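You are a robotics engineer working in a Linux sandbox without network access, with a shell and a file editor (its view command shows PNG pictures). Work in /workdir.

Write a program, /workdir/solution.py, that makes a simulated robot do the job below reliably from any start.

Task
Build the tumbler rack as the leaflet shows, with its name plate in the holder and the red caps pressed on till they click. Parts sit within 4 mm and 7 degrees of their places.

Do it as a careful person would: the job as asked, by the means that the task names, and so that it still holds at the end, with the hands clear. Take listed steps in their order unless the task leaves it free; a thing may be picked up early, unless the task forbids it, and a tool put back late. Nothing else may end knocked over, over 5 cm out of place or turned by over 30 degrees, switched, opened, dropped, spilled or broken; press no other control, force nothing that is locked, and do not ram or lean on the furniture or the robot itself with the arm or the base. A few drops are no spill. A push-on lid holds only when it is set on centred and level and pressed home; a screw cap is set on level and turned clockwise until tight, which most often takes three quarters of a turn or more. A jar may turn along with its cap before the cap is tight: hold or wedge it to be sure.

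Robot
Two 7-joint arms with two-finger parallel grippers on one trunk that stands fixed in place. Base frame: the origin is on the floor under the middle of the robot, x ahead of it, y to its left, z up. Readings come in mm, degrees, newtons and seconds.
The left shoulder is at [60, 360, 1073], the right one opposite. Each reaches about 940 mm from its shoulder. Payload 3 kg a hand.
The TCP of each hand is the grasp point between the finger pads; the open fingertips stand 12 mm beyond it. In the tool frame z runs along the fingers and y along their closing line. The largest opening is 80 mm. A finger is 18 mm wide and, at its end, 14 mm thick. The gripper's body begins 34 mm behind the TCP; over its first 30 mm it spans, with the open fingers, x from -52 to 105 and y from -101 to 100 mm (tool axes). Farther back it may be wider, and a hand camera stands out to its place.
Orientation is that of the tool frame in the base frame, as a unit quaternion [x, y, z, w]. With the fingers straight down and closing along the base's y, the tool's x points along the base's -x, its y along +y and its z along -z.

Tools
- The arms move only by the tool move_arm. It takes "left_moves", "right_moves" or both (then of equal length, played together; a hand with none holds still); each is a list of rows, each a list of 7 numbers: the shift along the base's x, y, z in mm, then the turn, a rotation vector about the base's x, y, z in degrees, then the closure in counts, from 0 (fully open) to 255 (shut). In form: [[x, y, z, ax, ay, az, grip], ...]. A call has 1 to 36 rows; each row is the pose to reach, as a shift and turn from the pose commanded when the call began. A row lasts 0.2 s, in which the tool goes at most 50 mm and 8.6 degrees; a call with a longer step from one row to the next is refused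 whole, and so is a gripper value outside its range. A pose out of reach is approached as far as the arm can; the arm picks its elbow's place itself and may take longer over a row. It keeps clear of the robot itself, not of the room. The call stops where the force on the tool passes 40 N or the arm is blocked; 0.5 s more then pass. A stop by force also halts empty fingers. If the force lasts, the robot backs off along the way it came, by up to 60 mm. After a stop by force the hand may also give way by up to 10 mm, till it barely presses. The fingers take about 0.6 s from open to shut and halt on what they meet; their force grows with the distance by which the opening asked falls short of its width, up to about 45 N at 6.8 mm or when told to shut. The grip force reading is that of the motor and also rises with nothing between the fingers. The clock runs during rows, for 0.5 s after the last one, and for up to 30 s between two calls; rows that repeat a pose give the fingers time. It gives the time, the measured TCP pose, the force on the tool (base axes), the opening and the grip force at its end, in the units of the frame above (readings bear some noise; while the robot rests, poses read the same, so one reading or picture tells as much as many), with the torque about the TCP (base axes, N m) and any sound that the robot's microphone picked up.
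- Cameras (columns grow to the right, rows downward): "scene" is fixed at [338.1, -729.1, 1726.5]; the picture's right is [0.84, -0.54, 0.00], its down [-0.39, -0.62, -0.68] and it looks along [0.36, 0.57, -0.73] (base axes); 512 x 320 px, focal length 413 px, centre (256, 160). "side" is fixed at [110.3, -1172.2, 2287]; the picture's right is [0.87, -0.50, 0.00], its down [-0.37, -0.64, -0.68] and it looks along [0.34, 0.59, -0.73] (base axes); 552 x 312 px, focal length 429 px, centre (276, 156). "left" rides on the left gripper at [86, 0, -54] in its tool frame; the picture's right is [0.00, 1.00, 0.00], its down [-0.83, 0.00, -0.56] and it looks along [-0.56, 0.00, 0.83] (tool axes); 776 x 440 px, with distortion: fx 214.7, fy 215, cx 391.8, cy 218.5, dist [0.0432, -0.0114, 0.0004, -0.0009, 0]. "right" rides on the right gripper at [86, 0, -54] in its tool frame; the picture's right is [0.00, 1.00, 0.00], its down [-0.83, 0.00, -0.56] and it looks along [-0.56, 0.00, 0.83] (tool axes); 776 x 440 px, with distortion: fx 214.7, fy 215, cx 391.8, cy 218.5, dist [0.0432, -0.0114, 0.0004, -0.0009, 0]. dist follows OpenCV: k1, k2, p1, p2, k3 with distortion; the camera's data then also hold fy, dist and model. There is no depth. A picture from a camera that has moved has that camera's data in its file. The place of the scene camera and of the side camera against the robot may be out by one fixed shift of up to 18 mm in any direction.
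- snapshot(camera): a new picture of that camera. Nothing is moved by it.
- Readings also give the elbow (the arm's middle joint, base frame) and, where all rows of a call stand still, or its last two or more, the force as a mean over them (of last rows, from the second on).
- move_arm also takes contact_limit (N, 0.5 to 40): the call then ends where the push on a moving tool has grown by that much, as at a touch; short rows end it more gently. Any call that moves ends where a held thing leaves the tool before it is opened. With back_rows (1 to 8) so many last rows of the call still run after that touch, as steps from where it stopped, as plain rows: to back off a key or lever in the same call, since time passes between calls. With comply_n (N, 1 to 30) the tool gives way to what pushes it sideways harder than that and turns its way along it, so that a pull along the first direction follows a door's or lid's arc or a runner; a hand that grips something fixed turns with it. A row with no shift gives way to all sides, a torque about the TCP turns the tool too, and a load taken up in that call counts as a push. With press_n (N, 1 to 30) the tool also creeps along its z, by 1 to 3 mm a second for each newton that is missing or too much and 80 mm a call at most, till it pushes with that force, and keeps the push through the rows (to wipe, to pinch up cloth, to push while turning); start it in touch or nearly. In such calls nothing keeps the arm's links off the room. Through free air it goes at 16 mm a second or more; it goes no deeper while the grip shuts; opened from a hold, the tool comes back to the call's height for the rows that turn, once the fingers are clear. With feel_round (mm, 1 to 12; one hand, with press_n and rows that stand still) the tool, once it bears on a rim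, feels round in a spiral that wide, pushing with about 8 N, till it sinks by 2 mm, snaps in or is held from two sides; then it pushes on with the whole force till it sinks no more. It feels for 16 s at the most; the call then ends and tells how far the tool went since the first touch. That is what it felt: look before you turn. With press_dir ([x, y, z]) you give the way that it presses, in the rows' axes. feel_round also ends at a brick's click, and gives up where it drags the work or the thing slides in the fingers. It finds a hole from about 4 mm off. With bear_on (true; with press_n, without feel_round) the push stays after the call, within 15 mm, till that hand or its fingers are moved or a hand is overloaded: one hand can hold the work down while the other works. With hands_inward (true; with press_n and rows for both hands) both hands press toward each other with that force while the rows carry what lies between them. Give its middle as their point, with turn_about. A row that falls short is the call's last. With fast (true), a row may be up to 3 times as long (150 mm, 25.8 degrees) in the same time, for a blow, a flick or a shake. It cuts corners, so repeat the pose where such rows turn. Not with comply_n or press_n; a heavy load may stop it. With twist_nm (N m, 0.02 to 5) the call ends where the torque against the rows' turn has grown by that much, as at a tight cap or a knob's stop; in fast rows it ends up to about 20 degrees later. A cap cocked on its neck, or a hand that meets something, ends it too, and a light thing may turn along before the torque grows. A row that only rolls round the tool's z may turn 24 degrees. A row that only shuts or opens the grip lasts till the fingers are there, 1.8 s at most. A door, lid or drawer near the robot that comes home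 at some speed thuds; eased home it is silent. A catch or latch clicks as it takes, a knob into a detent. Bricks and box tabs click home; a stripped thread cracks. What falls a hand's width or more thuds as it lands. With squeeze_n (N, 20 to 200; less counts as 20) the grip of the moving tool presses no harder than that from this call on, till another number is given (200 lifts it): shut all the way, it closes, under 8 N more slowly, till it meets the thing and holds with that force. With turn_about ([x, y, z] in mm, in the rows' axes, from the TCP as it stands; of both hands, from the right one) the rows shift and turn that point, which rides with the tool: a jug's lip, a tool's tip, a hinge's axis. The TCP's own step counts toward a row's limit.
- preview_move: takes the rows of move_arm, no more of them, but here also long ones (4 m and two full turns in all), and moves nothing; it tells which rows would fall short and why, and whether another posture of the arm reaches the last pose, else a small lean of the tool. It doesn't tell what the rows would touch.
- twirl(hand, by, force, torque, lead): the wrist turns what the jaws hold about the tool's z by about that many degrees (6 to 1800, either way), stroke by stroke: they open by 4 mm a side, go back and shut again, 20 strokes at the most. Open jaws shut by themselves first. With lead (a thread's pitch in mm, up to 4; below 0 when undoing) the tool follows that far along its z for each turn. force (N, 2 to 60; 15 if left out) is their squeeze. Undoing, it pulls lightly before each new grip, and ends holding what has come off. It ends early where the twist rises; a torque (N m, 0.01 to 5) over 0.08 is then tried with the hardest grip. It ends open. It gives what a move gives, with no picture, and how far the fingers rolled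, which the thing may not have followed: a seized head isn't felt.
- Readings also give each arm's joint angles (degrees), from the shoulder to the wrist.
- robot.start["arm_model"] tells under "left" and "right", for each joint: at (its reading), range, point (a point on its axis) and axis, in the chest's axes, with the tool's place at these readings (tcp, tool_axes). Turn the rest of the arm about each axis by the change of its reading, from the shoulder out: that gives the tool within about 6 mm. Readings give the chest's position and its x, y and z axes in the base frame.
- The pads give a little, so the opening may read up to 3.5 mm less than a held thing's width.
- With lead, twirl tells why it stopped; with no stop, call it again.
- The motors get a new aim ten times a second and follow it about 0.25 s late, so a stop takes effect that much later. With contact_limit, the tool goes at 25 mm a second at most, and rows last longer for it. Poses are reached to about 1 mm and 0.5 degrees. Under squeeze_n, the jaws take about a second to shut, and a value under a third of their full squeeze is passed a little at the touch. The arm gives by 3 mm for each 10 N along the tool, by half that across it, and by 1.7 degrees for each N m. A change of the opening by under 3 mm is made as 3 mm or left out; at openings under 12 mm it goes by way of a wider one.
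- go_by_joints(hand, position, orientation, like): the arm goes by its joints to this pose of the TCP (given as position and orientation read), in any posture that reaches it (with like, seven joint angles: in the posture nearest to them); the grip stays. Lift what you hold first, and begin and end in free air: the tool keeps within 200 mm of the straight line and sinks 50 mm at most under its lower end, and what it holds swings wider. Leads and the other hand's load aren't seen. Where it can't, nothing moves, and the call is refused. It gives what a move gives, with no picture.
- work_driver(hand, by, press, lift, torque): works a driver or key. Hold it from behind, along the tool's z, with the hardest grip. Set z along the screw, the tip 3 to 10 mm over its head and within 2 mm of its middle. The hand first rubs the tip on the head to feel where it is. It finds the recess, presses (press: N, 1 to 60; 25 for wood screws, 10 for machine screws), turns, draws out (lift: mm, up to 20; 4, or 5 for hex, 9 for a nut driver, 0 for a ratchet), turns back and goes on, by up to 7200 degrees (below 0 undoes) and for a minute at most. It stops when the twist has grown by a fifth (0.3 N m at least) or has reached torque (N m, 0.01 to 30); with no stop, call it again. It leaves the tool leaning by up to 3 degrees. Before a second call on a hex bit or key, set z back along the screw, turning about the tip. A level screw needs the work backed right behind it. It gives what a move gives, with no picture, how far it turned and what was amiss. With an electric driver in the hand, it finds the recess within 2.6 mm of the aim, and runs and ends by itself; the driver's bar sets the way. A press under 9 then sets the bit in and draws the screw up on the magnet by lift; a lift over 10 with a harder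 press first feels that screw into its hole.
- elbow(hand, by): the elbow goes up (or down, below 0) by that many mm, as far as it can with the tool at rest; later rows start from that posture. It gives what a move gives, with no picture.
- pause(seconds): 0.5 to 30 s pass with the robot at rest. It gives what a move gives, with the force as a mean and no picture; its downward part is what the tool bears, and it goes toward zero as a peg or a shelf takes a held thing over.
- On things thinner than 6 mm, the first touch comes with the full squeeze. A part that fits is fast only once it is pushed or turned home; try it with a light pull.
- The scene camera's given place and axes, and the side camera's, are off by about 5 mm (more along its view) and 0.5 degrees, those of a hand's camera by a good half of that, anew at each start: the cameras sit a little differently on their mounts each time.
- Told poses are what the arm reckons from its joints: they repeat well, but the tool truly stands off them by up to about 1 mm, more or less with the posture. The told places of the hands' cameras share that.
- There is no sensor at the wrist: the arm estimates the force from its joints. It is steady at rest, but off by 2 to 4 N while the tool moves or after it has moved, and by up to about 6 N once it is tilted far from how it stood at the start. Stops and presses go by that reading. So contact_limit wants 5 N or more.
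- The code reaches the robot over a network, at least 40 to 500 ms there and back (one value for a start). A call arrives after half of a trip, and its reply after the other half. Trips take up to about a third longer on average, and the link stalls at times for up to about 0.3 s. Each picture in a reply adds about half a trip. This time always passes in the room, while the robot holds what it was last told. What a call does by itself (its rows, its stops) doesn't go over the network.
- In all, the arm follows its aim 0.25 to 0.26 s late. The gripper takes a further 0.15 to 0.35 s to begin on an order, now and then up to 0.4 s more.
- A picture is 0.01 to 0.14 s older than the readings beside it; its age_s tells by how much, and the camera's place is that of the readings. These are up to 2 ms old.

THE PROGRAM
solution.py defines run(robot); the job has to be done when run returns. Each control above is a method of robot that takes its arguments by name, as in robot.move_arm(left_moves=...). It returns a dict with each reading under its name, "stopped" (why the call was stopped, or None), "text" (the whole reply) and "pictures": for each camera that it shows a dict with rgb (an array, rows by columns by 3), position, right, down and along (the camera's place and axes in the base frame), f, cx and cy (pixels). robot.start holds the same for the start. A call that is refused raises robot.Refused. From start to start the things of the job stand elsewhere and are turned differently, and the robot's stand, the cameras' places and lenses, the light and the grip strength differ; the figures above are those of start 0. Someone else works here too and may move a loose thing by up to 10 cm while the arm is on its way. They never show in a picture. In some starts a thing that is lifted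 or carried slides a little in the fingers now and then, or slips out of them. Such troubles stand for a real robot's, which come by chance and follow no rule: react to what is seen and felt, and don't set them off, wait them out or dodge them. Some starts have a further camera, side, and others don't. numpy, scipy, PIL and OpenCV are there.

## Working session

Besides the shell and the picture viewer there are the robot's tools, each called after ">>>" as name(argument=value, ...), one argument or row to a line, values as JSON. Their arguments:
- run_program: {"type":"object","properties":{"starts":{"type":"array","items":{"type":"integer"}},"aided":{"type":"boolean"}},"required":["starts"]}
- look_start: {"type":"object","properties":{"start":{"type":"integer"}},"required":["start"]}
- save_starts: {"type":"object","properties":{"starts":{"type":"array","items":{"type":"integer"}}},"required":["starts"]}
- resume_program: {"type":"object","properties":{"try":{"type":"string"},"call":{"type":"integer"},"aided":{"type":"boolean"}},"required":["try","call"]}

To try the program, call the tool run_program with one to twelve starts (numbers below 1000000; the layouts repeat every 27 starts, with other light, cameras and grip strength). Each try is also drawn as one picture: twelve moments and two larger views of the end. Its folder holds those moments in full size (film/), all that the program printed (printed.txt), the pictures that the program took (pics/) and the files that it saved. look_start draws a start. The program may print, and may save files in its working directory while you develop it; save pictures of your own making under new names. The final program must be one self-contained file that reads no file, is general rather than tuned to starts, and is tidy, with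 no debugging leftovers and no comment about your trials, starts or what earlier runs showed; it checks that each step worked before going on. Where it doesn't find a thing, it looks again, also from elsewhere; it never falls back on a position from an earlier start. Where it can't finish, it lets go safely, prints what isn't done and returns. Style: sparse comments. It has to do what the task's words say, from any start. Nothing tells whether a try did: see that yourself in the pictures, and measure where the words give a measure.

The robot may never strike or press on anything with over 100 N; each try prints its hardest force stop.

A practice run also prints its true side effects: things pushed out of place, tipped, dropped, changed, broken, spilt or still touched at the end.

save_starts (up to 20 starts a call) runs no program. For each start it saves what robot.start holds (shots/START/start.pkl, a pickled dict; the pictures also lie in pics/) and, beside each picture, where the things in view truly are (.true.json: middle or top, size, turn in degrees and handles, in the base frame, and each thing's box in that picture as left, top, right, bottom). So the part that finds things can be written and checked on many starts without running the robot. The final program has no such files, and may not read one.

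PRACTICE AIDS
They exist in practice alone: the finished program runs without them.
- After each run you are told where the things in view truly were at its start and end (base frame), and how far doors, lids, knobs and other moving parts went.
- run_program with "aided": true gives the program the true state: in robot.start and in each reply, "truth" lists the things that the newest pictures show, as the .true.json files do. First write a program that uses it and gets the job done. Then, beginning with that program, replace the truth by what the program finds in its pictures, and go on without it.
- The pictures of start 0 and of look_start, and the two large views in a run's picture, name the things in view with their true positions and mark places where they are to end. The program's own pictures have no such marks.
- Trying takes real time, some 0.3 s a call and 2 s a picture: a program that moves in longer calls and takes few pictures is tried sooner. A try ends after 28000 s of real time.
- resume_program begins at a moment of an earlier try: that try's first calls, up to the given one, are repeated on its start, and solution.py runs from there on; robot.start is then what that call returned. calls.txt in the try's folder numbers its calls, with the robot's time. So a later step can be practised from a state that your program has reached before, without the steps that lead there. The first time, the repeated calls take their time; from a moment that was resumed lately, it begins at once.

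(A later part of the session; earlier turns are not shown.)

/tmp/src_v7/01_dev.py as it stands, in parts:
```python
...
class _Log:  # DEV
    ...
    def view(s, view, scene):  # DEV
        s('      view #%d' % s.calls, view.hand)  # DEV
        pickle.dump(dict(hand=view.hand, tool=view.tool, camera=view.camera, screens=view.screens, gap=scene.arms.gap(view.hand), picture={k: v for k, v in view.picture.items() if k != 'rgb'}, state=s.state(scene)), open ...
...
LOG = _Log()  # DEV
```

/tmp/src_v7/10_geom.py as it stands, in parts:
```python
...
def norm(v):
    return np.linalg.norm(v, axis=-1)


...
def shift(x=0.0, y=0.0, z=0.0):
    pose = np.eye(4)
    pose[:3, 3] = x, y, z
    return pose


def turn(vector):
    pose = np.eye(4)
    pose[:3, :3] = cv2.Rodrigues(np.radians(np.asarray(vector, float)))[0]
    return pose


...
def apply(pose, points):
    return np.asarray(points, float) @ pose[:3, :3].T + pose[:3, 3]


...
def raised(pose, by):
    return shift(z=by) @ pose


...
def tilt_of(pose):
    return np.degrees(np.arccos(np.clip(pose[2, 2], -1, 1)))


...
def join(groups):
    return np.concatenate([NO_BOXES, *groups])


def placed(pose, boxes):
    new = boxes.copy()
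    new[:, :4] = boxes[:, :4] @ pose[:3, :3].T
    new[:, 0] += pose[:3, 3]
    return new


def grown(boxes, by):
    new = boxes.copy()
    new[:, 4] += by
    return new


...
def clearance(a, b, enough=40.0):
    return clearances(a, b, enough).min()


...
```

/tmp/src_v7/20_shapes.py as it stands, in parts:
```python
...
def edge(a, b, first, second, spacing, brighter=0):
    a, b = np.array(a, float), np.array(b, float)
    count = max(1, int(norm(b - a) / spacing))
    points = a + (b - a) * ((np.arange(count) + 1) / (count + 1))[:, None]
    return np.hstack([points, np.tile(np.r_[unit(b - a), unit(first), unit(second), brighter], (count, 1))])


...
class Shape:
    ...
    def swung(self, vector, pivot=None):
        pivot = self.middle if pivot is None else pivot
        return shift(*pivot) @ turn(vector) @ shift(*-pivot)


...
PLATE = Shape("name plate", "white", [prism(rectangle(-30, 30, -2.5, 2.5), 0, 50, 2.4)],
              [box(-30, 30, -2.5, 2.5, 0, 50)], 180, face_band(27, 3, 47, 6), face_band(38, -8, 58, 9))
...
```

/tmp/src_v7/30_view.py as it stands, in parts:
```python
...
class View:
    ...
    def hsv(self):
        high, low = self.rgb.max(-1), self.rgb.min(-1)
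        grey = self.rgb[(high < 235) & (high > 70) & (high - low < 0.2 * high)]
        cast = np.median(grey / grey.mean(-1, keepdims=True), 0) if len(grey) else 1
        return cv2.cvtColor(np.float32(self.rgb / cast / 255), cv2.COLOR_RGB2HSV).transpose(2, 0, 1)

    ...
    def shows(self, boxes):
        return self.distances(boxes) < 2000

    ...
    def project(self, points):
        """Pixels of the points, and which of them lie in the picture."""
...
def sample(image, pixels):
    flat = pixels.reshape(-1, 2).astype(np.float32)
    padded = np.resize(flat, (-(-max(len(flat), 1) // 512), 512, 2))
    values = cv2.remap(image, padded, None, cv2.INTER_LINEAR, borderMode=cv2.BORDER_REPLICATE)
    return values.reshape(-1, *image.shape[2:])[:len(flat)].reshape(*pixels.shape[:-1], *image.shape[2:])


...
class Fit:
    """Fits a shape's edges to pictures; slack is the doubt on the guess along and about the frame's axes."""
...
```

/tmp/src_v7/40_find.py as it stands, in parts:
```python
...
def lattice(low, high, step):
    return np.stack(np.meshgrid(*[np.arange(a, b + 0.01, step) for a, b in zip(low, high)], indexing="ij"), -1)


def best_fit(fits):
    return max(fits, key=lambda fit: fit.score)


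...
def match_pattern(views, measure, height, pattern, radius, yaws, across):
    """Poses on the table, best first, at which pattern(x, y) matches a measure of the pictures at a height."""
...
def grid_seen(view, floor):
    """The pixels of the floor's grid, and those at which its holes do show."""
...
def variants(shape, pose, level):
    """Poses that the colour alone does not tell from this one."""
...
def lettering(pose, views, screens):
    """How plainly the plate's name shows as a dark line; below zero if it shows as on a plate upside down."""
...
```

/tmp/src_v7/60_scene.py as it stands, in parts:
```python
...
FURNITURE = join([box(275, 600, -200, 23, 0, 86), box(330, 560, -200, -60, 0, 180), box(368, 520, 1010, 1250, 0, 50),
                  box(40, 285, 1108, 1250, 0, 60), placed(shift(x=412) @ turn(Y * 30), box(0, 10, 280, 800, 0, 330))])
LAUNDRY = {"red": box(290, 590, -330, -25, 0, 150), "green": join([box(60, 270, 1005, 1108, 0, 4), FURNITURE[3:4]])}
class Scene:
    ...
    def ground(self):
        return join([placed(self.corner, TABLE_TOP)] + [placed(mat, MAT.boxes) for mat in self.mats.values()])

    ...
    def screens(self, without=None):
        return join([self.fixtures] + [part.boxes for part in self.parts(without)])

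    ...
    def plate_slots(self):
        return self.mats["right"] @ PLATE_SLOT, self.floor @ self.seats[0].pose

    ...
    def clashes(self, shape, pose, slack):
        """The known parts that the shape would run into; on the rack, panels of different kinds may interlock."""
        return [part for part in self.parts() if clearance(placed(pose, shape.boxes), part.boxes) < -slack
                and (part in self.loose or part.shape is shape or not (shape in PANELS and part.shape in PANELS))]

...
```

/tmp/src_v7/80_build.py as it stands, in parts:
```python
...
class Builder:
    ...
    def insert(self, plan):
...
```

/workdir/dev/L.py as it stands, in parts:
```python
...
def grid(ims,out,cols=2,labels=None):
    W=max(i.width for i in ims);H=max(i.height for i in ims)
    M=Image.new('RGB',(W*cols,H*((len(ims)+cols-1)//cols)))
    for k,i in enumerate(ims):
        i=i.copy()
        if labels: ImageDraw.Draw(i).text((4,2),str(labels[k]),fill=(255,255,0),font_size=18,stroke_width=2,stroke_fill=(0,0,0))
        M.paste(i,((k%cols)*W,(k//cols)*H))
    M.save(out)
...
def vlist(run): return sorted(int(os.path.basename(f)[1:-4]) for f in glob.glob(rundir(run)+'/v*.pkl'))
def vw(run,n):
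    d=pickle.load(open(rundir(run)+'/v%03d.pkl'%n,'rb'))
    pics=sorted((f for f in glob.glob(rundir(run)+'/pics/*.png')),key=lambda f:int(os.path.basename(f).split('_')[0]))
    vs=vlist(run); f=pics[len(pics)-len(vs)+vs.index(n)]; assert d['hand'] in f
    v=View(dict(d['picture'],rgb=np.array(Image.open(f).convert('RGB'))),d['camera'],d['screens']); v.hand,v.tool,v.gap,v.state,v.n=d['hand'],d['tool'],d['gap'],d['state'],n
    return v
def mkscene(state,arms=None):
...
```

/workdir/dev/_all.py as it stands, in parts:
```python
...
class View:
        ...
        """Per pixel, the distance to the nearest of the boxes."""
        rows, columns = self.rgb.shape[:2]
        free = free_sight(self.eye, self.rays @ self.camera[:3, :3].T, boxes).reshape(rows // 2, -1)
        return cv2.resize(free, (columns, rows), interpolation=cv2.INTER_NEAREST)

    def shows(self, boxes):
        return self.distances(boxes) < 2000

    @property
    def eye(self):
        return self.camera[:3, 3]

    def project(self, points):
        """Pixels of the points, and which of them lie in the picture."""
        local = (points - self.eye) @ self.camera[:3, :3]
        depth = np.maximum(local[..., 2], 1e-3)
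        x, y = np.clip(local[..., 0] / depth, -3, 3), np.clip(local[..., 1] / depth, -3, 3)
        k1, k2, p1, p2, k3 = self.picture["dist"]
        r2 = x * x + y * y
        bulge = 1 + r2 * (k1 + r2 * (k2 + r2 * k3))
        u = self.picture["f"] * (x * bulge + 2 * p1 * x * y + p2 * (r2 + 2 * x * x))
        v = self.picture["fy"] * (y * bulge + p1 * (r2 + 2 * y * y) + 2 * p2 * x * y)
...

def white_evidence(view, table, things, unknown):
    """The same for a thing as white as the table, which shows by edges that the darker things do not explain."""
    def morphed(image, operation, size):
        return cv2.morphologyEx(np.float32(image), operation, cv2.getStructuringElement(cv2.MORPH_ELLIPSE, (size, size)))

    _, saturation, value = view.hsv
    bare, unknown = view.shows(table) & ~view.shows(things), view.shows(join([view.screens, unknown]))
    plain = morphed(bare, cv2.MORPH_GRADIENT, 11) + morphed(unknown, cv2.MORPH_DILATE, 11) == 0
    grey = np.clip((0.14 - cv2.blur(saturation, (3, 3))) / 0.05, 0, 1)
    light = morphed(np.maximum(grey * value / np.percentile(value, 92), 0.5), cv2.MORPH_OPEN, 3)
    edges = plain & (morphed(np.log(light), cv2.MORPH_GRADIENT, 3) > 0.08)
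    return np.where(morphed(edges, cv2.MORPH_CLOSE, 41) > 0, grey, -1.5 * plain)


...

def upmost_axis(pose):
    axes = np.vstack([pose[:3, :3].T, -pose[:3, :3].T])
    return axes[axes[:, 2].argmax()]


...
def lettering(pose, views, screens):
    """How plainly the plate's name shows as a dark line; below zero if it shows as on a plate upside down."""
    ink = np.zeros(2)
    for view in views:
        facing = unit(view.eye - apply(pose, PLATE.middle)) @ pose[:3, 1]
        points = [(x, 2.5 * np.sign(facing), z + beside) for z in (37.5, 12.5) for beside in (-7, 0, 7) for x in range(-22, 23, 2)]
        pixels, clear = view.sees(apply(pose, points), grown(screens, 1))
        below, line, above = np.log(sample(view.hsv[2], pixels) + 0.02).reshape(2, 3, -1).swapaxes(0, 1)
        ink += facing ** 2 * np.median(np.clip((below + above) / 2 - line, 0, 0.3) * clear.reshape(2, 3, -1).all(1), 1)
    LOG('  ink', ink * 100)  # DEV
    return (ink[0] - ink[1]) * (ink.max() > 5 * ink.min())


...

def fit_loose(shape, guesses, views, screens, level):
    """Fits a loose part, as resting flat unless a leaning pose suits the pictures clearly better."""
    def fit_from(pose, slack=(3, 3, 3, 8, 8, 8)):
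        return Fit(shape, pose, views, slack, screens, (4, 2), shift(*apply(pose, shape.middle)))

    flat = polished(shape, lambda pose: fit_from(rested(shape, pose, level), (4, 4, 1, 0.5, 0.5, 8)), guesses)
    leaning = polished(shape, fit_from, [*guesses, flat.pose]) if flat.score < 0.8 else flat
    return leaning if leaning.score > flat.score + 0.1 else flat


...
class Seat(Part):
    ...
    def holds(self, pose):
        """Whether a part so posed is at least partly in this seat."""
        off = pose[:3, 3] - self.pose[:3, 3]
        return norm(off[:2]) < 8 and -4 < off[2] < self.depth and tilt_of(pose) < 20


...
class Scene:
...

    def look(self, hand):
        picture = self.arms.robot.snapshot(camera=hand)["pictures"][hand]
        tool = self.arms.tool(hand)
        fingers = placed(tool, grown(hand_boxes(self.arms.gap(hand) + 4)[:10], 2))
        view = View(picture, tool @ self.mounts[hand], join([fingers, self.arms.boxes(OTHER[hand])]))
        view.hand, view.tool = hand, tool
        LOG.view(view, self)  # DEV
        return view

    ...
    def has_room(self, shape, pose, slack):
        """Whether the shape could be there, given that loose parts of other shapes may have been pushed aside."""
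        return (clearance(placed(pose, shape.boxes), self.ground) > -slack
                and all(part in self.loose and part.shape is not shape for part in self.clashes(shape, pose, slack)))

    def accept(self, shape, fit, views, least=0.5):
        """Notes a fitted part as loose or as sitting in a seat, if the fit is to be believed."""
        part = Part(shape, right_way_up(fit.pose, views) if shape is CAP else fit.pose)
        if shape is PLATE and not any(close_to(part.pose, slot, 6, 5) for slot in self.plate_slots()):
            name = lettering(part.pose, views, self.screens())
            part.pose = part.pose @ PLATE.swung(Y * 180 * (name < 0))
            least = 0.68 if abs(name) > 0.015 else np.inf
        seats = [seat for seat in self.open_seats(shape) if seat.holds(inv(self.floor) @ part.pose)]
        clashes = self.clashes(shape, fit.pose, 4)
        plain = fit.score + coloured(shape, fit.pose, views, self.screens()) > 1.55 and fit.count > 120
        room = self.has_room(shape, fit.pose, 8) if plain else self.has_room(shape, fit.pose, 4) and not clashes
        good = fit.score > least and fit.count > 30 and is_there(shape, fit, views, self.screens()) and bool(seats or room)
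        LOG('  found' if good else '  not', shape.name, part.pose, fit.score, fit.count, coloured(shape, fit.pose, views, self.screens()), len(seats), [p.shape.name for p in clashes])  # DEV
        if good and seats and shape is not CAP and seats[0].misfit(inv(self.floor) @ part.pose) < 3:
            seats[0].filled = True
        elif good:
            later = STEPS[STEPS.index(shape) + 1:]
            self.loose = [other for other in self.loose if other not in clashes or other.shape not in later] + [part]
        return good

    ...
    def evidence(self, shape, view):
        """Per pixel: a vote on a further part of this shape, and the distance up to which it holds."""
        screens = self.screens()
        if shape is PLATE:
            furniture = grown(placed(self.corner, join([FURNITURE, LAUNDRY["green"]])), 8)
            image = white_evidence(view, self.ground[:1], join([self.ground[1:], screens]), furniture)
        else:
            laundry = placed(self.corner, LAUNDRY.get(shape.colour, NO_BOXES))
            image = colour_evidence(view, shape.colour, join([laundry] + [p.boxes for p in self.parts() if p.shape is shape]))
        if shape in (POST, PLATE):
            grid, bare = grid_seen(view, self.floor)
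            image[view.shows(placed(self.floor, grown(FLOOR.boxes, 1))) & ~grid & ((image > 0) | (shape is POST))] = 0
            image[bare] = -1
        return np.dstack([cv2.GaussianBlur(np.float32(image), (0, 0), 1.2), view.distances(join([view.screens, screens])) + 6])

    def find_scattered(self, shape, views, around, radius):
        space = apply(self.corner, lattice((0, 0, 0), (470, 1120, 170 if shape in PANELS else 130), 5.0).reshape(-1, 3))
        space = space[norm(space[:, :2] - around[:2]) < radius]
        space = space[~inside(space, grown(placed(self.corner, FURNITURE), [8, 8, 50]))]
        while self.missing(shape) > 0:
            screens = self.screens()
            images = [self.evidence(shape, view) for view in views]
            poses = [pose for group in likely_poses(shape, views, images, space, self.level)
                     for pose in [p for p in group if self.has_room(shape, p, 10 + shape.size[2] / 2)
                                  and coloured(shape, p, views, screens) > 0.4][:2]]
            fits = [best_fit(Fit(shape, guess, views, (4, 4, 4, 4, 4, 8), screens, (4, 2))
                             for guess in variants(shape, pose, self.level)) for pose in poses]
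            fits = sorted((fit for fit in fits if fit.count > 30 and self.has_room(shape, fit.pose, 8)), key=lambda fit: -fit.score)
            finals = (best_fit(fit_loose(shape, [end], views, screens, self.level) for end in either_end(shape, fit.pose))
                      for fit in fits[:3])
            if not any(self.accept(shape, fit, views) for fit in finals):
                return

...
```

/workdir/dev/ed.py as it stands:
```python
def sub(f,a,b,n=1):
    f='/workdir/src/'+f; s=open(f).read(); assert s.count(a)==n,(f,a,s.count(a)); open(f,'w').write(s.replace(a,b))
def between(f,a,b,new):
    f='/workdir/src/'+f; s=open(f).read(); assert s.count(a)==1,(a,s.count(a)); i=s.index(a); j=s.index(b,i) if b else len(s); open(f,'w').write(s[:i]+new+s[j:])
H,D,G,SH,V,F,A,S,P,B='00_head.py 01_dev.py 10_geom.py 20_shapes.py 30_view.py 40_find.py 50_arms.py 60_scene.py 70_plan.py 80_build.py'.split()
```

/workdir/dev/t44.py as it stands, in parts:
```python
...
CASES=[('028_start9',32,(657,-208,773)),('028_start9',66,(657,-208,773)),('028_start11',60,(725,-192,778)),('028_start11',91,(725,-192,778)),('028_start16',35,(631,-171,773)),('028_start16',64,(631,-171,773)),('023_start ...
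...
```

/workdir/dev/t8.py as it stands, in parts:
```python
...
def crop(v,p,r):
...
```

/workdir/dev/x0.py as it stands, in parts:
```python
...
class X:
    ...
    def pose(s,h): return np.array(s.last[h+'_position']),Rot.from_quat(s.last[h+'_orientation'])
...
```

View /workdir/v/a.png

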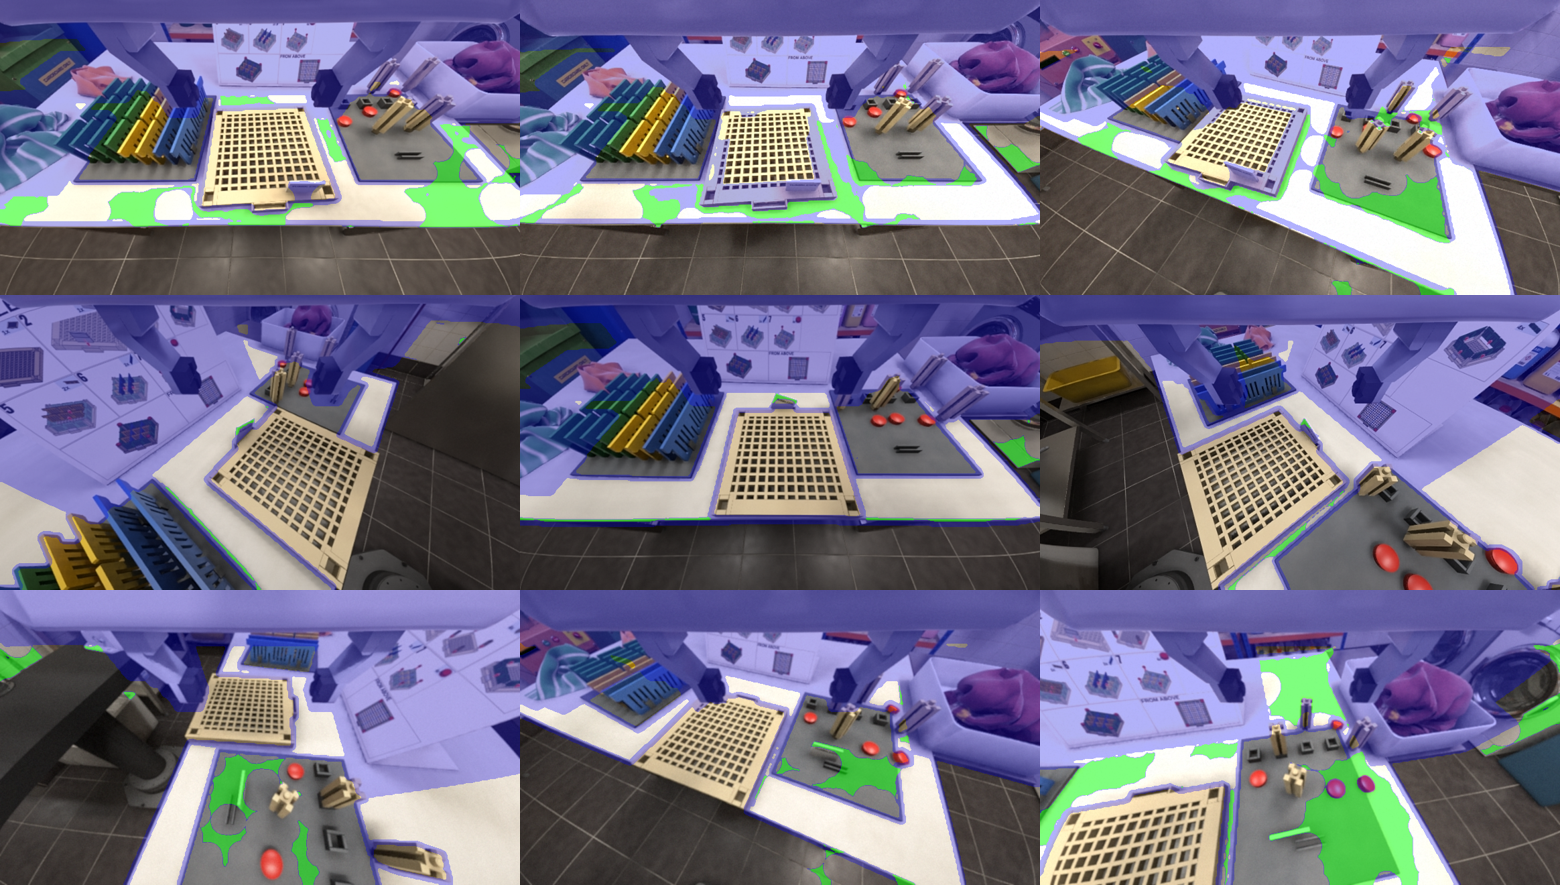

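```bash
cd /workdir/dev && cat > t54.py <<'E'
from L import *
exec(open('t44.py').read().split('\n')[1])
def ink_evidence(view, known):
    paper = cv2.morphologyEx(np.dstack([view.hsv[2], view.hsv[2] * (1 - view.hsv[1])]), cv2.MORPH_CLOSE, cv2.getStructuringElement(cv2.MORPH_ELLIPSE, (11, 11))) + 0.02
    grey = np.clip((paper[..., 1] / paper[..., 0] - 0.72) / 0.08, 0, 1)
    return np.clip(np.log(paper[..., 0] / (view.hsv[2] + 0.02)) / 0.25, 0, 1) * grey * ~view.shows(known)
out=[];lab=[]
for c in sys.argv[1:]:
    run,first,at=CASES[int(c)]; ns=[n for n in vlist(run) if n>=first]
    for n in ns[:3]:
        v=vw(run,n); sc=mkscene(v.state); e=ink_evidence(v,grown(sc.fixtures,1))
        (u,w),ok=v.project(np.array(at,float)); b=[int(u-110),int(w-90),int(u+110),int(w+90)]
        out.append(Image.fromarray(v.picture['rgb']).crop(b).rotate(180));out.append(Image.fromarray(np.uint8(e*255)).convert('RGB').crop(b).rotate(180)); lab+=[c,'']
grid(out,'../v/a.png',6,lab)
E
python3 t54.py 0 2 4 6 9 11 13
```

```text
(no output)
```

View /workdir/v/a.png

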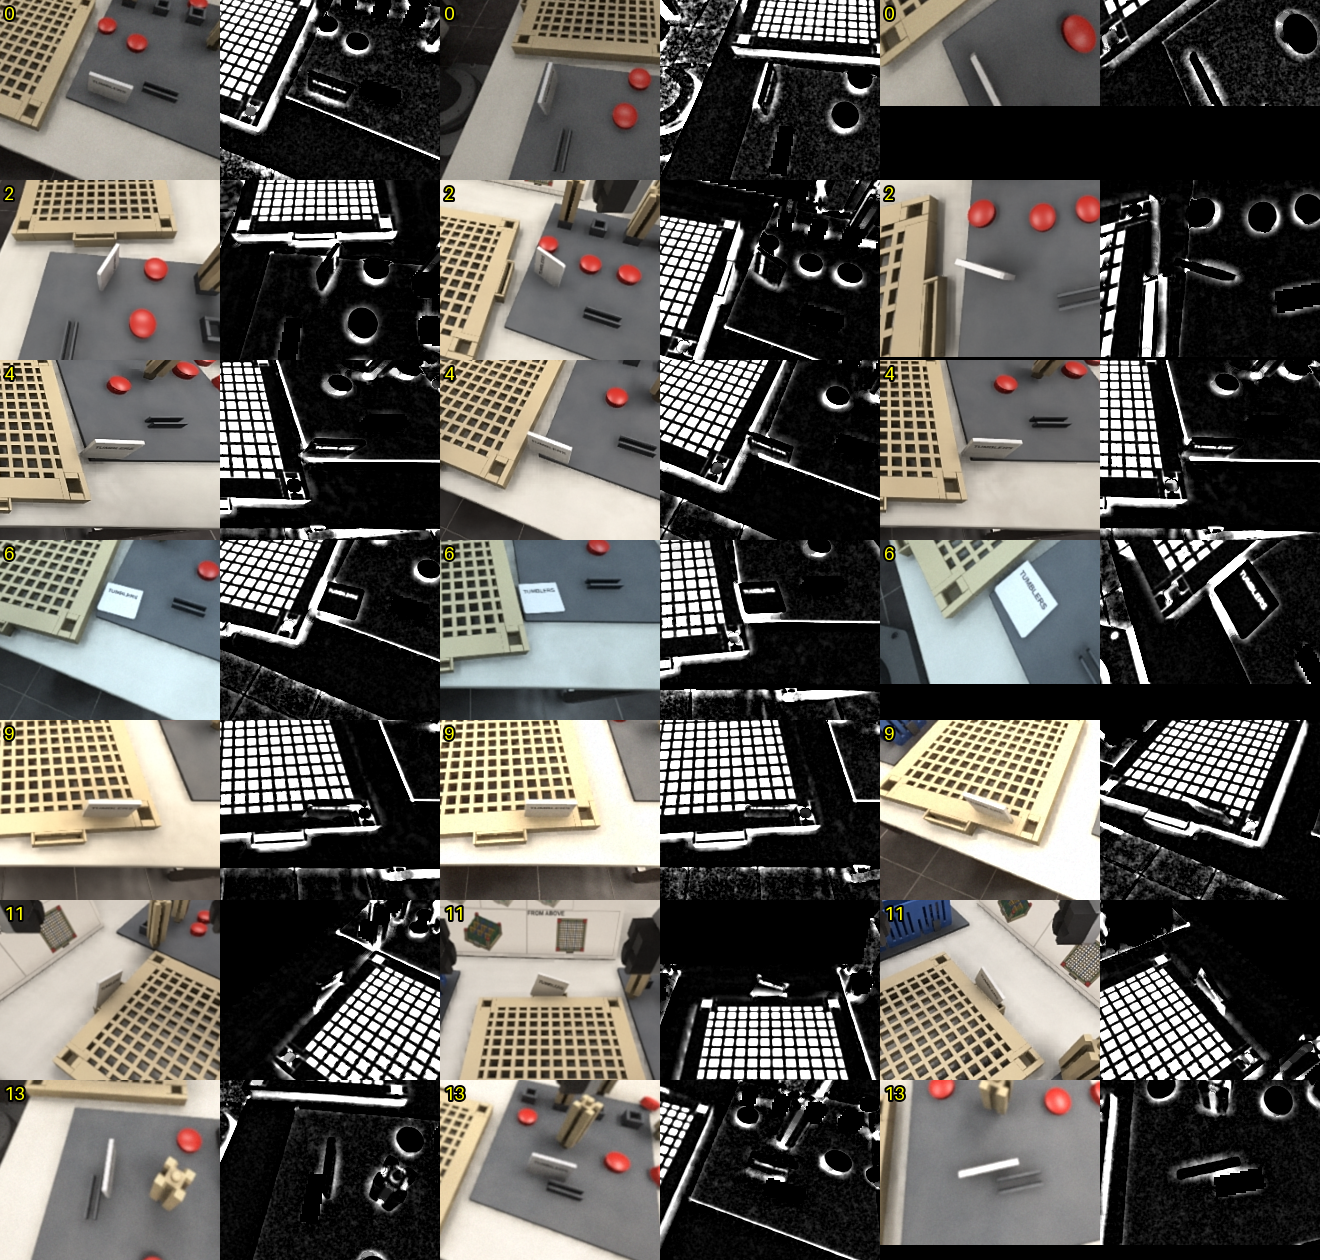

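```bash
cd /workdir/dev && cat > t54.py <<'E'
from L import *
exec(open('t44.py').read().split('\n')[1])
def morphed(image, operation, size):
    return cv2.morphologyEx(np.float32(image), operation, cv2.getStructuringElement(cv2.MORPH_ELLIPSE, (size, size)))
def ridge(view, sc):
    _, saturation, value = view.hsv
    white = value * (1 - saturation)
    white = white / np.median(white[view.shows(sc.ground[:1]) & ~view.shows(join([sc.ground[1:], sc.screens(), view.screens]))])
    return np.clip(morphed(np.maximum(white, 0.82), cv2.MORPH_TOPHAT, 13) / 0.1, 0, 1)
out=[];lab=[]
for c in sys.argv[1:]:
    run,first,at=CASES[int(c)]; ns=[n for n in vlist(run) if n>=first]
    for n in ns[:3]:
        v=vw(run,n); sc=mkscene(v.state); e=ridge(v,sc)
        (u,w),ok=v.project(np.array(at,float)); b=[int(u-110),int(w-90),int(u+110),int(w+90)]
        out.append(Image.fromarray(v.picture['rgb']).crop(b).rotate(180));out.append(Image.fromarray(np.uint8(e*255)).convert('RGB').crop(b).rotate(180)); lab+=[c,'']
grid(out,'../v/a.png',6,lab)
E
python3 t54.py 0 2 4 6 9 11 13
```

```text
(no output)
```

View /workdir/v/a.png

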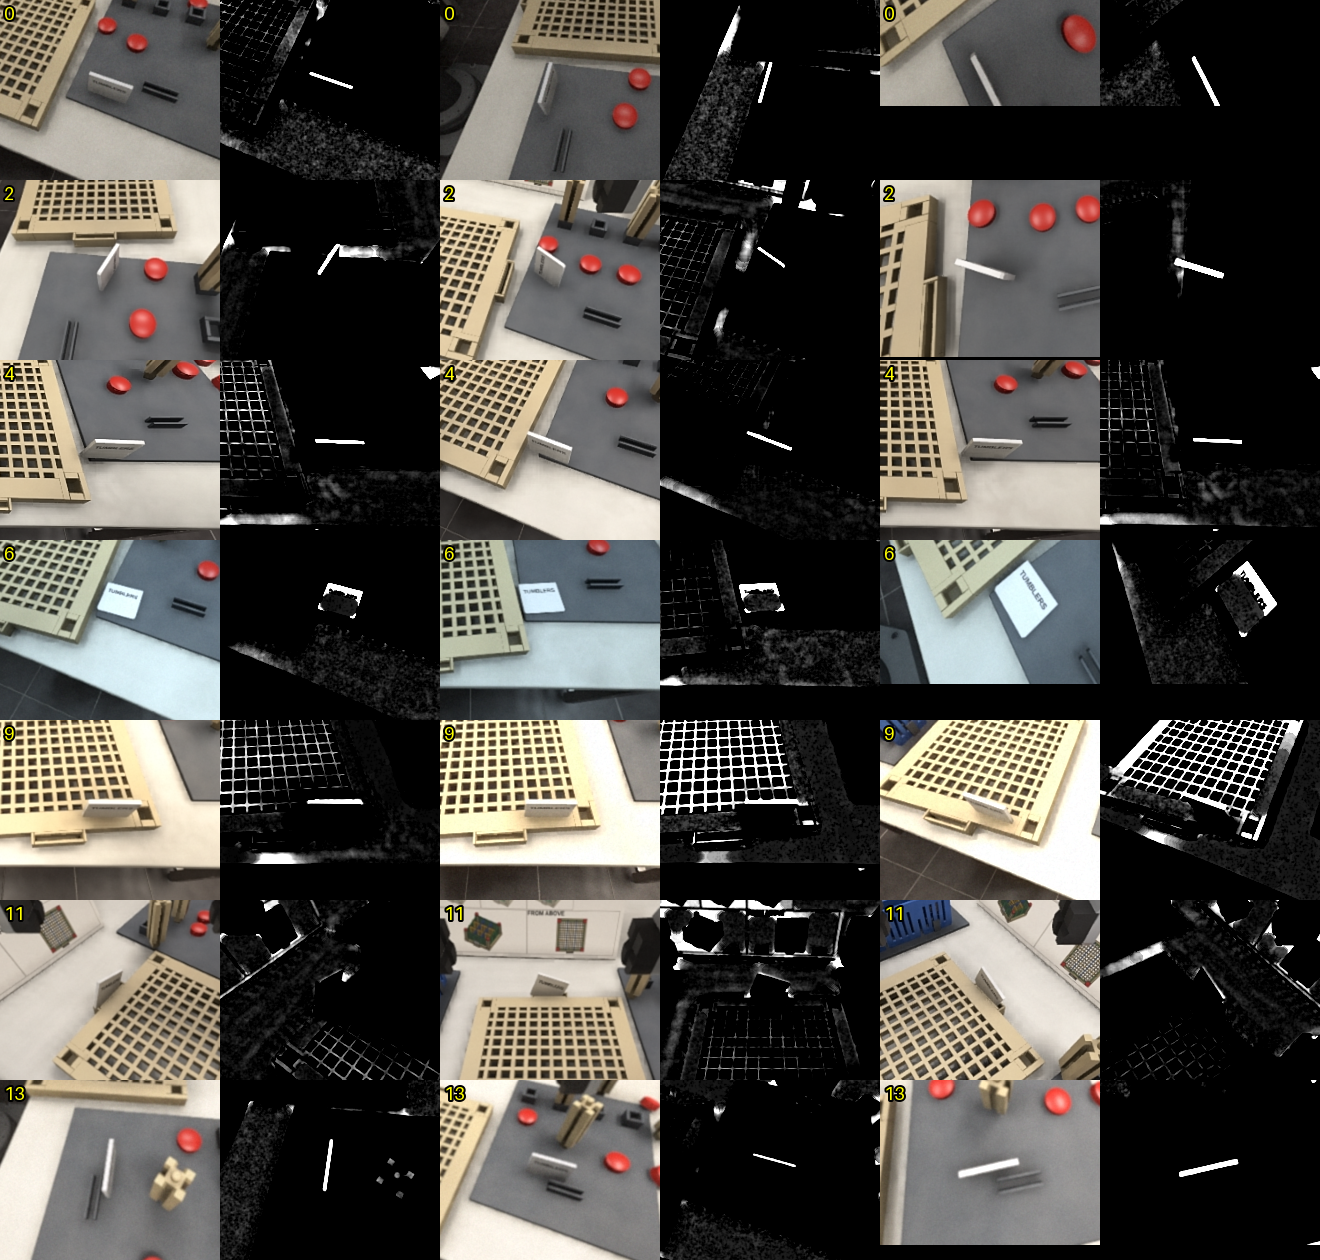

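```bash
cd /workdir && python3 - <<'E'
import sys; sys.path.insert(0,'/workdir/dev')
from ed import *
sub(F,'''def white_evidence(view, table, things, unknown):
    """The same for a thing as white as the table, which shows by edges that the darker things do not explain."""
    def morphed(image, operation, size):
        return cv2.morphologyEx(np.float32(image), operation, cv2.getStructuringElement(cv2.MORPH_ELLIPSE, (size, size)))

''','''def morphed(image, operation, size):
    return cv2.morphologyEx(np.float32(image), operation, cv2.getStructuringElement(cv2.MORPH_ELLIPSE, (size, size)))


def white_evidence(view, table, things, unknown):
    """The same for a thing as white as the table, which shows by edges that the darker things do not explain."""
''')
sub(F,'''def upmost_axis(pose):''','''def plates_on_edge(views, floor, across):
    """Groups of poses under white streaks; a plate that stands is in shade but for its top edge."""
    def streaks(view):
        white = view.hsv[2] * (1 - view.hsv[1])
        white = np.maximum(white / np.percentile(white, 92), 0.75)
        return np.minimum(10 * morphed(white, cv2.MORPH_TOPHAT, 13), 1) * ~grid_seen(view, floor)[1]

    def bar(x, y):
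        out = np.maximum(abs(x) - PLATE.high[0], abs(y) - 3)
        return np.where(out < 0, 1, -0.4 * (out < 6))

    images = {view: streaks(view) for view in views}
    for height in range(42, 80, 4):
        top = match_pattern(views, lambda view, pixels: sample(images[view], pixels), height, bar, 40, range(0, 180, 5), across)[0]
        yield [raised(top, height) @ turn([lean, spin, 0]) @ shift(z=-PLATE.size[2])
               for lean, spin in ((0, 0), (0, -14), (0, 14), (-20, 0), (20, 0), (-40, 0), (40, 0))]


def upmost_axis(pose):''')
sub(S,'''            fits = [best_fit(Fit(shape, guess, views, (4, 4, 4, 4, 4, 8), screens, (4, 2))
                             for guess in variants(shape, pose, self.level)) for pose in poses]
''','''            groups = [variants(shape, pose, self.level) for pose in poses]
            if shape is PLATE:
                groups += plates_on_edge(views, self.floor, (space[:, 1].min(), space[:, 1].max()))
            fits = [best_fit(Fit(shape, guess, views, (4, 4, 4, 4, 4, 8), screens, (4, 2)) for guess in group) for group in groups]
''')
E
cd dev; (python3 t44.py 9 10 11 & python3 t44.py 12 13 0; wait) | cut -c1-700
```

```text
032_start13 63 3 10s [] ink [0. 0.] | not name plate [1007.83 -150.6   739.99] yaw -2.0 tilt 0.0 0.60 42 0.50 0 [] | ink [0. 0.] | not name plate [1007.84 -150.78  740.  ] yaw -2.4 tilt 0.0 0.59 42 0.50 0 [] | ink [0. 0.] | not name plate [1002.99 -151.06  756.68] yaw -2.1 tilt 23.0 0.72 39 0.50 0 []
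032_start6 32 3 10s [array([ 0., -0., -0.])] ink [4.05 0.06] | found name plate [596.34 -68.14 763.91] yaw 89.5 tilt 0.3 0.68 322 0.50 0 []
032_start6 62 3 12s [] ink [0.01 0.  ] | not name plate [617.86 -69.18 766.38] yaw 89.5 tilt 24.5 0.88 206 0.50 0 [] | ink [0.01 0.  ] | not name plate [618.16 -69.84 765.88] yaw 89.2 tilt 24.7 0.89 205 0.50 0 [] | ink [0.01 0.  ] | not name plate [618.55 -70.76 765.02] yaw 89.0 tilt 24.7 0.88 202 0.50 0 []
032_start13 63 5 15s [] ink [0. 0.] | not name plate [ 994.66 -151.88  740.03] yaw 169.9 tilt 0.0 0.61 152 0.50 0 [] | ink [0. 0.] | not name plate [987.84 134.62 749.77] yaw 47.4 tilt 49.0 0.52 388 0.50 0 [] | ink [0. 0.] | not name plate [1017.87  112.99  761.26] yaw 47.3 tilt 26.5 0.62 25 0.50 0 []
032_start6 62 5 18s [array([ 1., -0., -0.])] ink [6.49 0.39] | found name plate [596.59 -68.01 763.69] yaw 90.0 tilt 0.2 0.74 570 0.50 0 []
032_start13 32 3 8s [] ink [0. 0.] | not name plate [1003.02 -150.8   739.99] yaw -2.3 tilt 0.0 0.56 72 0.50 0 [] | ink [0. 0.] | not name plate [1004.01 -151.29  740.  ] yaw 177.0 tilt 0.0 0.57 66 0.50 0 [] | ink [0. 0.] | not name plate [1003.63 -150.7   740.02] yaw -1.9 tilt 0.0 0.57 69 0.50 0 []
032_start13 63 8 30s [] ink [0. 0.] | not name plate [1004.14 -152.62  739.81] yaw -4.2 tilt 0.0 0.55 168 0.50 0 [] | ink [0. 0.] | not name plate [1007.46 -156.01  739.8 ] yaw -12.1 tilt 0.0 0.59 112 0.50 0 [] | ink [0. 0.] | not name plate [1009.34 -151.92  739.72] yaw -3.6 tilt 0.0 0.61 77 0.50 0 []
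032_start13 32 5 13s [] ink [0. 0.] | not name plate [1004.14 -158.76  740.14] yaw 162.5 tilt 0.0 0.57 80 0.50 0 [] | ink [0. 0.] | not name plate [1002.55 -159.14  740.06] yaw 161.4 tilt 0.0 0.59 92 0.50 0 [] | ink [0. 0.] | not name plate [ 998.58 -153.54  740.08] yaw 167.9 tilt 0.0 0.60 104 0.50 0 []
032_start21 32 3 10s [array([ 1.,  1., -0.])] ink [4.8  0.36] | found name plate [ 703.09 -254.41  747.57] yaw 90.8 tilt 0.3 0.70 268 0.50 0 []
028_start9 32 3 9s [array([ 1.,  0., -0.])] ink [5.05 0.25] | found name plate [ 657.72 -207.83  747.85] yaw 88.5 tilt 0.1 0.91 293 0.50 0 []
032_start13 32 8 29s [] ink [28.47  0.  ] | not name plate [ 948.37 -422.07  769.95] yaw 176.2 tilt 89.9 0.45 489 0.50 0 ['corner post | ink [0. 0.] | not name plate [1011.93 -155.44  739.93] yaw 170.5 tilt 0.0 0.51 42 0.50 0 [] | ink [0. 0.] | not name plate [1004.8  -157.35  739.74] yaw -13.7 tilt 0.0 0.48 133 0.50 0 []
```

```bash
cd /workdir/runs; grep -h -A1 "^  ink" 03*/log.txt 029*/log.txt | grep -v "^--" | paste - - | sed -e 's/[][]/ /g' | awk '{a=$2;b=$3; d=a-b; if(d<0)d=-d; mx=a>b?a:b; mn=a>b?b:a; if(d>1.5 && $14>0.44) print $4,a,b,"pos",$7,$8,$9,"score",$14,$15}' | sort -k9 -n | uniq | awk 'NR%2' | tail -50
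```

```text
not 0. 1.8 pos 693.5 -414.8 890.2 score 0.45 432
not 0. 2.3 pos 872.6 -434.8 742.7 score 0.47 209
not 20.1 4.7 pos 670.5 217.6 792.4 score 0.48 378
not 0. 1.6 pos 988.3 -192.8 742.2 score 0.51 563
not 19.6 3.2 pos 702.5 -255.2 747.2 score 0.63 1316
not 3.2 19.7 pos 702.5 -255.2 747.2 score 0.63 1313
not 2.6 16.1 pos 702.2 -255.1 747.5 score 0.65 1238
not 2.9 16.6 pos 702.9 -255.5 747. score 0.66 843
not 0. 2. pos 563.9 -1.1 738.7 score 0.71 576
not 3.4 0. pos 573.9 4.9 739.3 score 0.75 350
found 8.5 0. pos 562.7 -2.3 745.7 score 0.86 654
```

```bash
cd /workdir && python3 - <<'E'
import sys; sys.path.insert(0,'/workdir/dev')
from ed import *
sub(F,'def plates_on_edge(views, floor, across):','def plates_on_edge(views, floor, unknown, across):')
sub(F,' * ~grid_seen(view, floor)[1]\n',' * ~grid_seen(view, floor)[1] * ~view.shows(unknown)\n')
sub(S,'''                groups += plates_on_edge(views, self.floor, (space[:, 1].min(), space[:, 1].max()))
''','''                groups += plates_on_edge(views, self.floor, self.clutter, (space[:, 1].min(), space[:, 1].max()))
                groups += [[slot @ shift(x, 0, z) @ PLATE.swung(Y * spin) for x, z, spin in lattice((-9, 6, -32), (9, 18, 32), 8).reshape(-1, 3)]
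                           for slot in self.plate_slots()]
''')
sub(S,'''            furniture = grown(placed(self.corner, join([FURNITURE, LAUNDRY["green"]])), 8)
            image = white_evidence(view, self.ground[:1], join([self.ground[1:], screens]), furniture)
''','''            image = white_evidence(view, self.ground[:1], join([self.ground[1:], screens]), self.clutter)
''')
sub(S,'''    def look(self, hand):
        picture''','''    @property
    def clutter(self):
        return grown(placed(self.corner, join([FURNITURE, LAUNDRY["green"]])), 8)

    def look(self, hand):
        picture''')
sub(S,'lattice((-9, 6, -32), (9, 18, 32), 8)','lattice((-8, 7, -32), (8, 15, 32), 8)')
E
cd dev; (python3 t44.py 11 & python3 t44.py 12; wait) | cut -c1-700
```

```text
032_start13 32 3 11s [] ink [0.   3.38] | not name plate [687.99 112.56 821.15] yaw 179.5 tilt 139.8 0.58 350 0.50 0 [] | ink [21.15  0.  ] | not name plate [819.66  10.71 756.47] yaw 89.5 tilt 20.1 0.68 320 0.50 0 ['rack floor'] | ink [19.12  0.  ] | not name plate [780.98   8.46 770.49] yaw 85.8 tilt 49.1 0.49 384 0.50 0 []
032_start13 63 3 14s [] ink [0.38 4.27] | not name plate [644.84 113.06 825.22] yaw 179.5 tilt 156.7 0.53 339 0.50 0 [] | ink [0.43 3.4 ] | not name plate [679.89 112.82 824.98] yaw 179.6 tilt 156.8 0.52 359 0.50 0 [] | ink [1.44 0.  ] | not name plate [814.81  13.12 743.54] yaw 85.2 tilt 16.1 0.63 282 0.50 0 ['rack floor']
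032_start13 32 5 20s [] ink [43.08  0.  ] | not name plate [779.63   8.16 771.75] yaw 91.4 tilt 50.5 0.51 592 0.50 0 ['rack floor'] | ink [36.91  0.  ] | not name plate [780.3    8.66 771.24] yaw 68.4 tilt 38.0 0.44 701 0.50 0 [] | ink [0. 0.] | not name plate [822.4   14.34 744.14] yaw 89.3 tilt 21.4 0.64 484 0.50 0 ['rack floor']
032_start13 63 5 18s [] ink [43.61  0.  ] | not name plate [791.61   8.6  762.23] yaw 70.6 tilt 33.1 0.48 559 0.50 0 ['rack floor'] | ink [43.15  0.  ] | not name plate [791.34   8.78 762.03] yaw 70.0 tilt 34.8 0.48 560 0.50 0 ['rack floor'] | ink [0.02 0.  ] | not name plate [820.16  14.91 743.23] yaw 87.7 tilt 19.8 0.66 488 0.50 0 ['rack floor']
032_start13 63 8 32s [] ink [0.04 0.32] | not name plate [ 912.87 -414.12  747.59] yaw -25.5 tilt 0.2 0.49 426 0.50 0 ['corner post' | ink [0.08 0.  ] | not name plate [820.57  15.12 742.79] yaw 88.3 tilt 20.0 0.68 752 0.50 0 ['rack floor'] | ink [50.56  0.  ] | not name plate [780.19  -9.61 764.  ] yaw 82.5 tilt 47.8 0.45 855 0.50 0 ['rack floor']
032_start13 32 8 40s [] ink [28.47  0.  ] | not name plate [ 948.37 -422.07  769.95] yaw 176.2 tilt 89.9 0.45 489 0.50 0 ['corner post | ink [0.1 0. ] | not name plate [821.21  15.3  742.09] yaw 88.5 tilt 20.5 0.65 749 0.50 0 ['rack floor'] | ink [0. 0.] | not name plate [ 965.1  -435.55  741.92] yaw -54.8 tilt 90.0 0.43 467 0.50 0 ['corner post
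```

```bash
cd /workdir && python3 - <<'E'
import sys; sys.path.insert(0,'/workdir/dev')
from ed import *
sub(F,"    LOG('  ink', ink * 100)  # DEV\n","")
sub(F,'''def fit_loose(shape, guesses, views, screens, level):''','''def fit_anywhere(shape, pose, views, slack, screens, frame=None):
    """A fit with little to go by; the plate's name counts toward its score."""
    fit = Fit(shape, pose, views, slack, screens, (4, 2), frame)
    if shape is PLATE:
        fit.score += min(2.5 * abs(lettering(fit.pose, views, screens)), 0.1)
    return fit


def fit_loose(shape, guesses, views, screens, level):''')
sub(F,"return Fit(shape, pose, views, slack, screens, (4, 2), shift(*apply(pose, shape.middle)))","return fit_anywhere(shape, pose, views, slack, screens, shift(*apply(pose, shape.middle)))")
sub(S,"best_fit(Fit(shape, guess, views, (4, 4, 4, 4, 4, 8), screens, (4, 2)) for guess in group)","best_fit(fit_anywhere(shape, guess, views, (4, 4, 4, 4, 4, 8), screens) for guess in group)")
sub(S,"least = 0.68 if abs(name)","LOG('  ink', 100 * name)  # DEV\n            least = 0.72 if abs(name)")
sub(S,'''        off = pose[:3, 3] - self.pose[:3, 3]
        return norm(off[:2]) < 8 and -4 < off[2] < self.depth and tilt_of(pose) < 20
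''','''        offs = pose[:3, 3] - self.pose[:3, 3], apply(pose, self.shape.middle) - self.middle
        return tilt_of(pose) < (45 if self.shape is PLATE else 20) and any(norm(off[:2]) < 8 and -4 < off[2] < self.depth for off in offs)
''')
sub(S,'''        return (clearance(placed(pose, shape.boxes), self.ground) > -slack
                and all(part in self.loose and part.shape is not shape for part in self.clashes(shape, pose, slack)))
''','''        return (clearance(placed(pose, shape.boxes), self.ground) > -slack
                and all(part in self.loose and part.shape is not shape for part in self.clashes(shape, pose, slack)))
''')
E
cd dev; (python3 t44.py 11 0 1 2 3 4 5 & python3 t44.py 12 6 7 8 9 10 13; wait) | cut -c1-400
```

```text
032_start13 32 3 13s [array([0., 0., 1.])] ink -3.38 | not name plate [687.99 112.56 821.15] yaw 179.5 tilt 139.8 0.67 350 0.50 0 [] | ink 21.15 | found name plate [819.66  10.71 756.47] yaw 89.5 tilt 20.1 0.78 320 0.50 1 ['rack floor']
032_start13 63 3 16s [] ink -15.10 | not name plate [644.22  85.97 813.96] yaw -180.0 tilt 179.9 0.64 302 0.50 0 [] | ink 7.84 | not name plate [807.46  10.79 744.77] yaw 84.6 tilt 16.7 0.69 264 0.50 0 ['rack floor'] | ink -13.37 | not name plate [685.08  87.3  811.86] yaw 179.4 tilt 179.9 0.64 301 0.50 0 []
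028_start9 32 3 12s [array([ 1.,  0., -0.])] ink 4.80 | found name plate [ 657.72 -207.83  747.85] yaw 88.5 tilt 0.1 1.01 293 0.50 0 []
028_start9 66 3 11s [array([1., 0., 0.])] ink 6.44 | found name plate [ 657.62 -207.67  748.18] yaw 88.8 tilt 0.1 0.93 423 0.50 0 []
032_start13 63 5 23s [] ink 43.61 | not name plate [791.61   8.6  762.23] yaw 70.6 tilt 33.1 0.58 559 0.50 0 ['rack floor'] | ink 43.15 | not name plate [791.34   8.78 762.03] yaw 70.0 tilt 34.8 0.58 560 0.50 0 ['rack floor'] | ink 41.22 | not name plate [791.99   8.88 762.18] yaw 70.2 tilt 32.2 0.58 556 0.50 0 ['rack floor']
028_start11 60 3 13s [array([-1.,  1.,  0.])] ink -9.16 | found name plate [ 714.2  -214.13  778.25] yaw -62.7 tilt 90.0 0.94 330 0.50 0 []
028_start11 91 3 14s [array([-1.,  1.,  1.])] ink -8.87 | found name plate [ 714.01 -214.17  778.84] yaw -18.8 tilt 90.0 0.92 334 0.50 0 []
028_start16 35 3 12s [array([-0., -0., -0.])] ink 9.02 | found name plate [ 630.56 -171.01  747.8 ] yaw -92.3 tilt 0.1 0.97 401 0.50 0 []
032_start13 63 8 41s [array([-0.,  0.,  1.])] ink 0.78 | not name plate [ 936.63 -422.22  778.85] yaw 69.6 tilt 90.0 0.50 565 0.50 0 ['corner post' | ink 65.09 | found name plate [819.38  10.98 756.23] yaw 89.9 tilt 20.1 0.75 846 0.50 1 ['rack floor']
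028_start16 64 3 12s [array([-0.,  0., -0.])] ink 12.13 | found name plate [ 630.47 -170.88  747.75] yaw 87.8 tilt 0.2 0.96 399 0.50 0 []
023_start39 41 3 12s [array([49.,  2.,  0.])] ink -69.22 | found name plate [ 636.2  -134.19  751.08] yaw 93.7 tilt 90.0 0.92 372 0.50 0 []
023_start39 71 3 11s [array([0., 0., 0.])] ink -67.65 | found name plate [ 630.41 -128.92  751.27] yaw 80.8 tilt 90.0 0.94 372 0.50 0 []
023_start39 336 3 11s [array([-0.,  0., -0.])] ink -63.01 | found name plate [ 727.97 -207.69  750.88] yaw 94.6 tilt 89.8 0.90 366 0.50 0 []
032_start6 32 3 11s [array([ 0., -0., -0.])] ink 4.00 | found name plate [596.32 -68.12 763.98] yaw 89.6 tilt 0.3 0.78 326 0.50 0 []
032_start6 62 3 11s [array([ 1., -0., -1.])] ink 4.45 | found name plate [596.66 -68.12 763.47] yaw 89.8 tilt 0.2 0.87 338 0.50 0 []
032_start21 32 3 10s [array([ 1.,  1., -0.])] ink 4.44 | found name plate [ 703.09 -254.41  747.57] yaw 90.8 tilt 0.3 0.80 268 0.50 0 []
```

```bash
cd /workdir/runs; for d in 02[0-9]* 03*; do grep -m1 "name plate" $d/log.txt 2>/dev/null | sed -e 's/[][]/ /g' | awk -v d=$d '{print $11, $1, d}'; done | sort -n | head -12; cat ../dev/t46.py; cd ../dev; python3 t53.py "[('032_start13','name plate',32,3,(819,2)),('032_start6','name plate',32,3,(590,-60)),('032_start21','name plate',32,3,(700,-250))]"
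```

```text
0.74 found 032_start21
0.75 found 032_start24
0.79 found 030_start18
0.79 found 032_start6
0.80 found 020_start20
0.80 found 020_start6
0.80 found 027_start77
0.80 found 028_start18
0.80 found 028_start8
0.80 found 029_start20
0.81 found 020_start8
0.81 found 027_start66
from L import *
runs=[os.path.basename(d) for d in sorted(glob.glob('/workdir/runs/02[1-8]*'))][int(sys.argv[1])::2]
for run in runs:
    ms=sorted(glob.glob('/workdir/runs/%s/m*.pkl'%run))
    if not ms or vlist(run)[0]!=2: continue
    sc=mkscene(pickle.load(open(ms[0],'rb'))); vs=[vw(run,n) for n in vlist(run)[:8]]
    for v in vs: v.camera=v.tool@sc.mounts[v.hand]
    p=sc.at_hand(PLATE)[0]; sc.loose=[]; near=sorted(vs,key=lambda v:norm(v.eye-sc.mats['right'][:3,3]))[:3]
    LOG.file=open('/dev/null','w'); print(run,rel(sc.mats['right']@PLATE_SLOT,p.pose).round(1),'%.3f'%lettering(p.pose,near,sc.screens()))
032_start13 32 3 11s 0 found name plate [819.66  10.71 756.47] yaw 89.5 tilt 20.1 0.78 320 0.50 1 ['rack floor']
    plan 6.2 ('right', array([819.,   2., 780.]), 'seat', array([ 0.,  0., 42.]), 60, array([ 17.72, -31.99,   0.  ,  -6.12]), array([  0.31,  -9.97, -10.47])) 0s
032_start6 32 3 13s 0 found name plate [596.32 -68.12 763.98] yaw 89.6 tilt 0.3 0.78 326 0.50 0 []
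    plan 0.8 ('right', array([596., -68., 789.]), 'seat', array([ 0.,  0., 42.]), 5, array([ 0.  , -0.29,  0.  , 89.58]), array([-27.75,  61.8 , -17.98])) 0s
032_start21 32 3 12s 0 found name plate [ 703.08 -254.45  747.56] yaw 90.9 tilt 0.3 0.80 270 0.50 0 []
    plan 205.4 ('right', array([ 703., -254.,  773.]), 'seat', array([ 0.,  0., 42.]), 60, array([  0.36, -20.3 ,   0.  ,   0.93]), array([110.74, 256.29,  -1.56])) 0s
```

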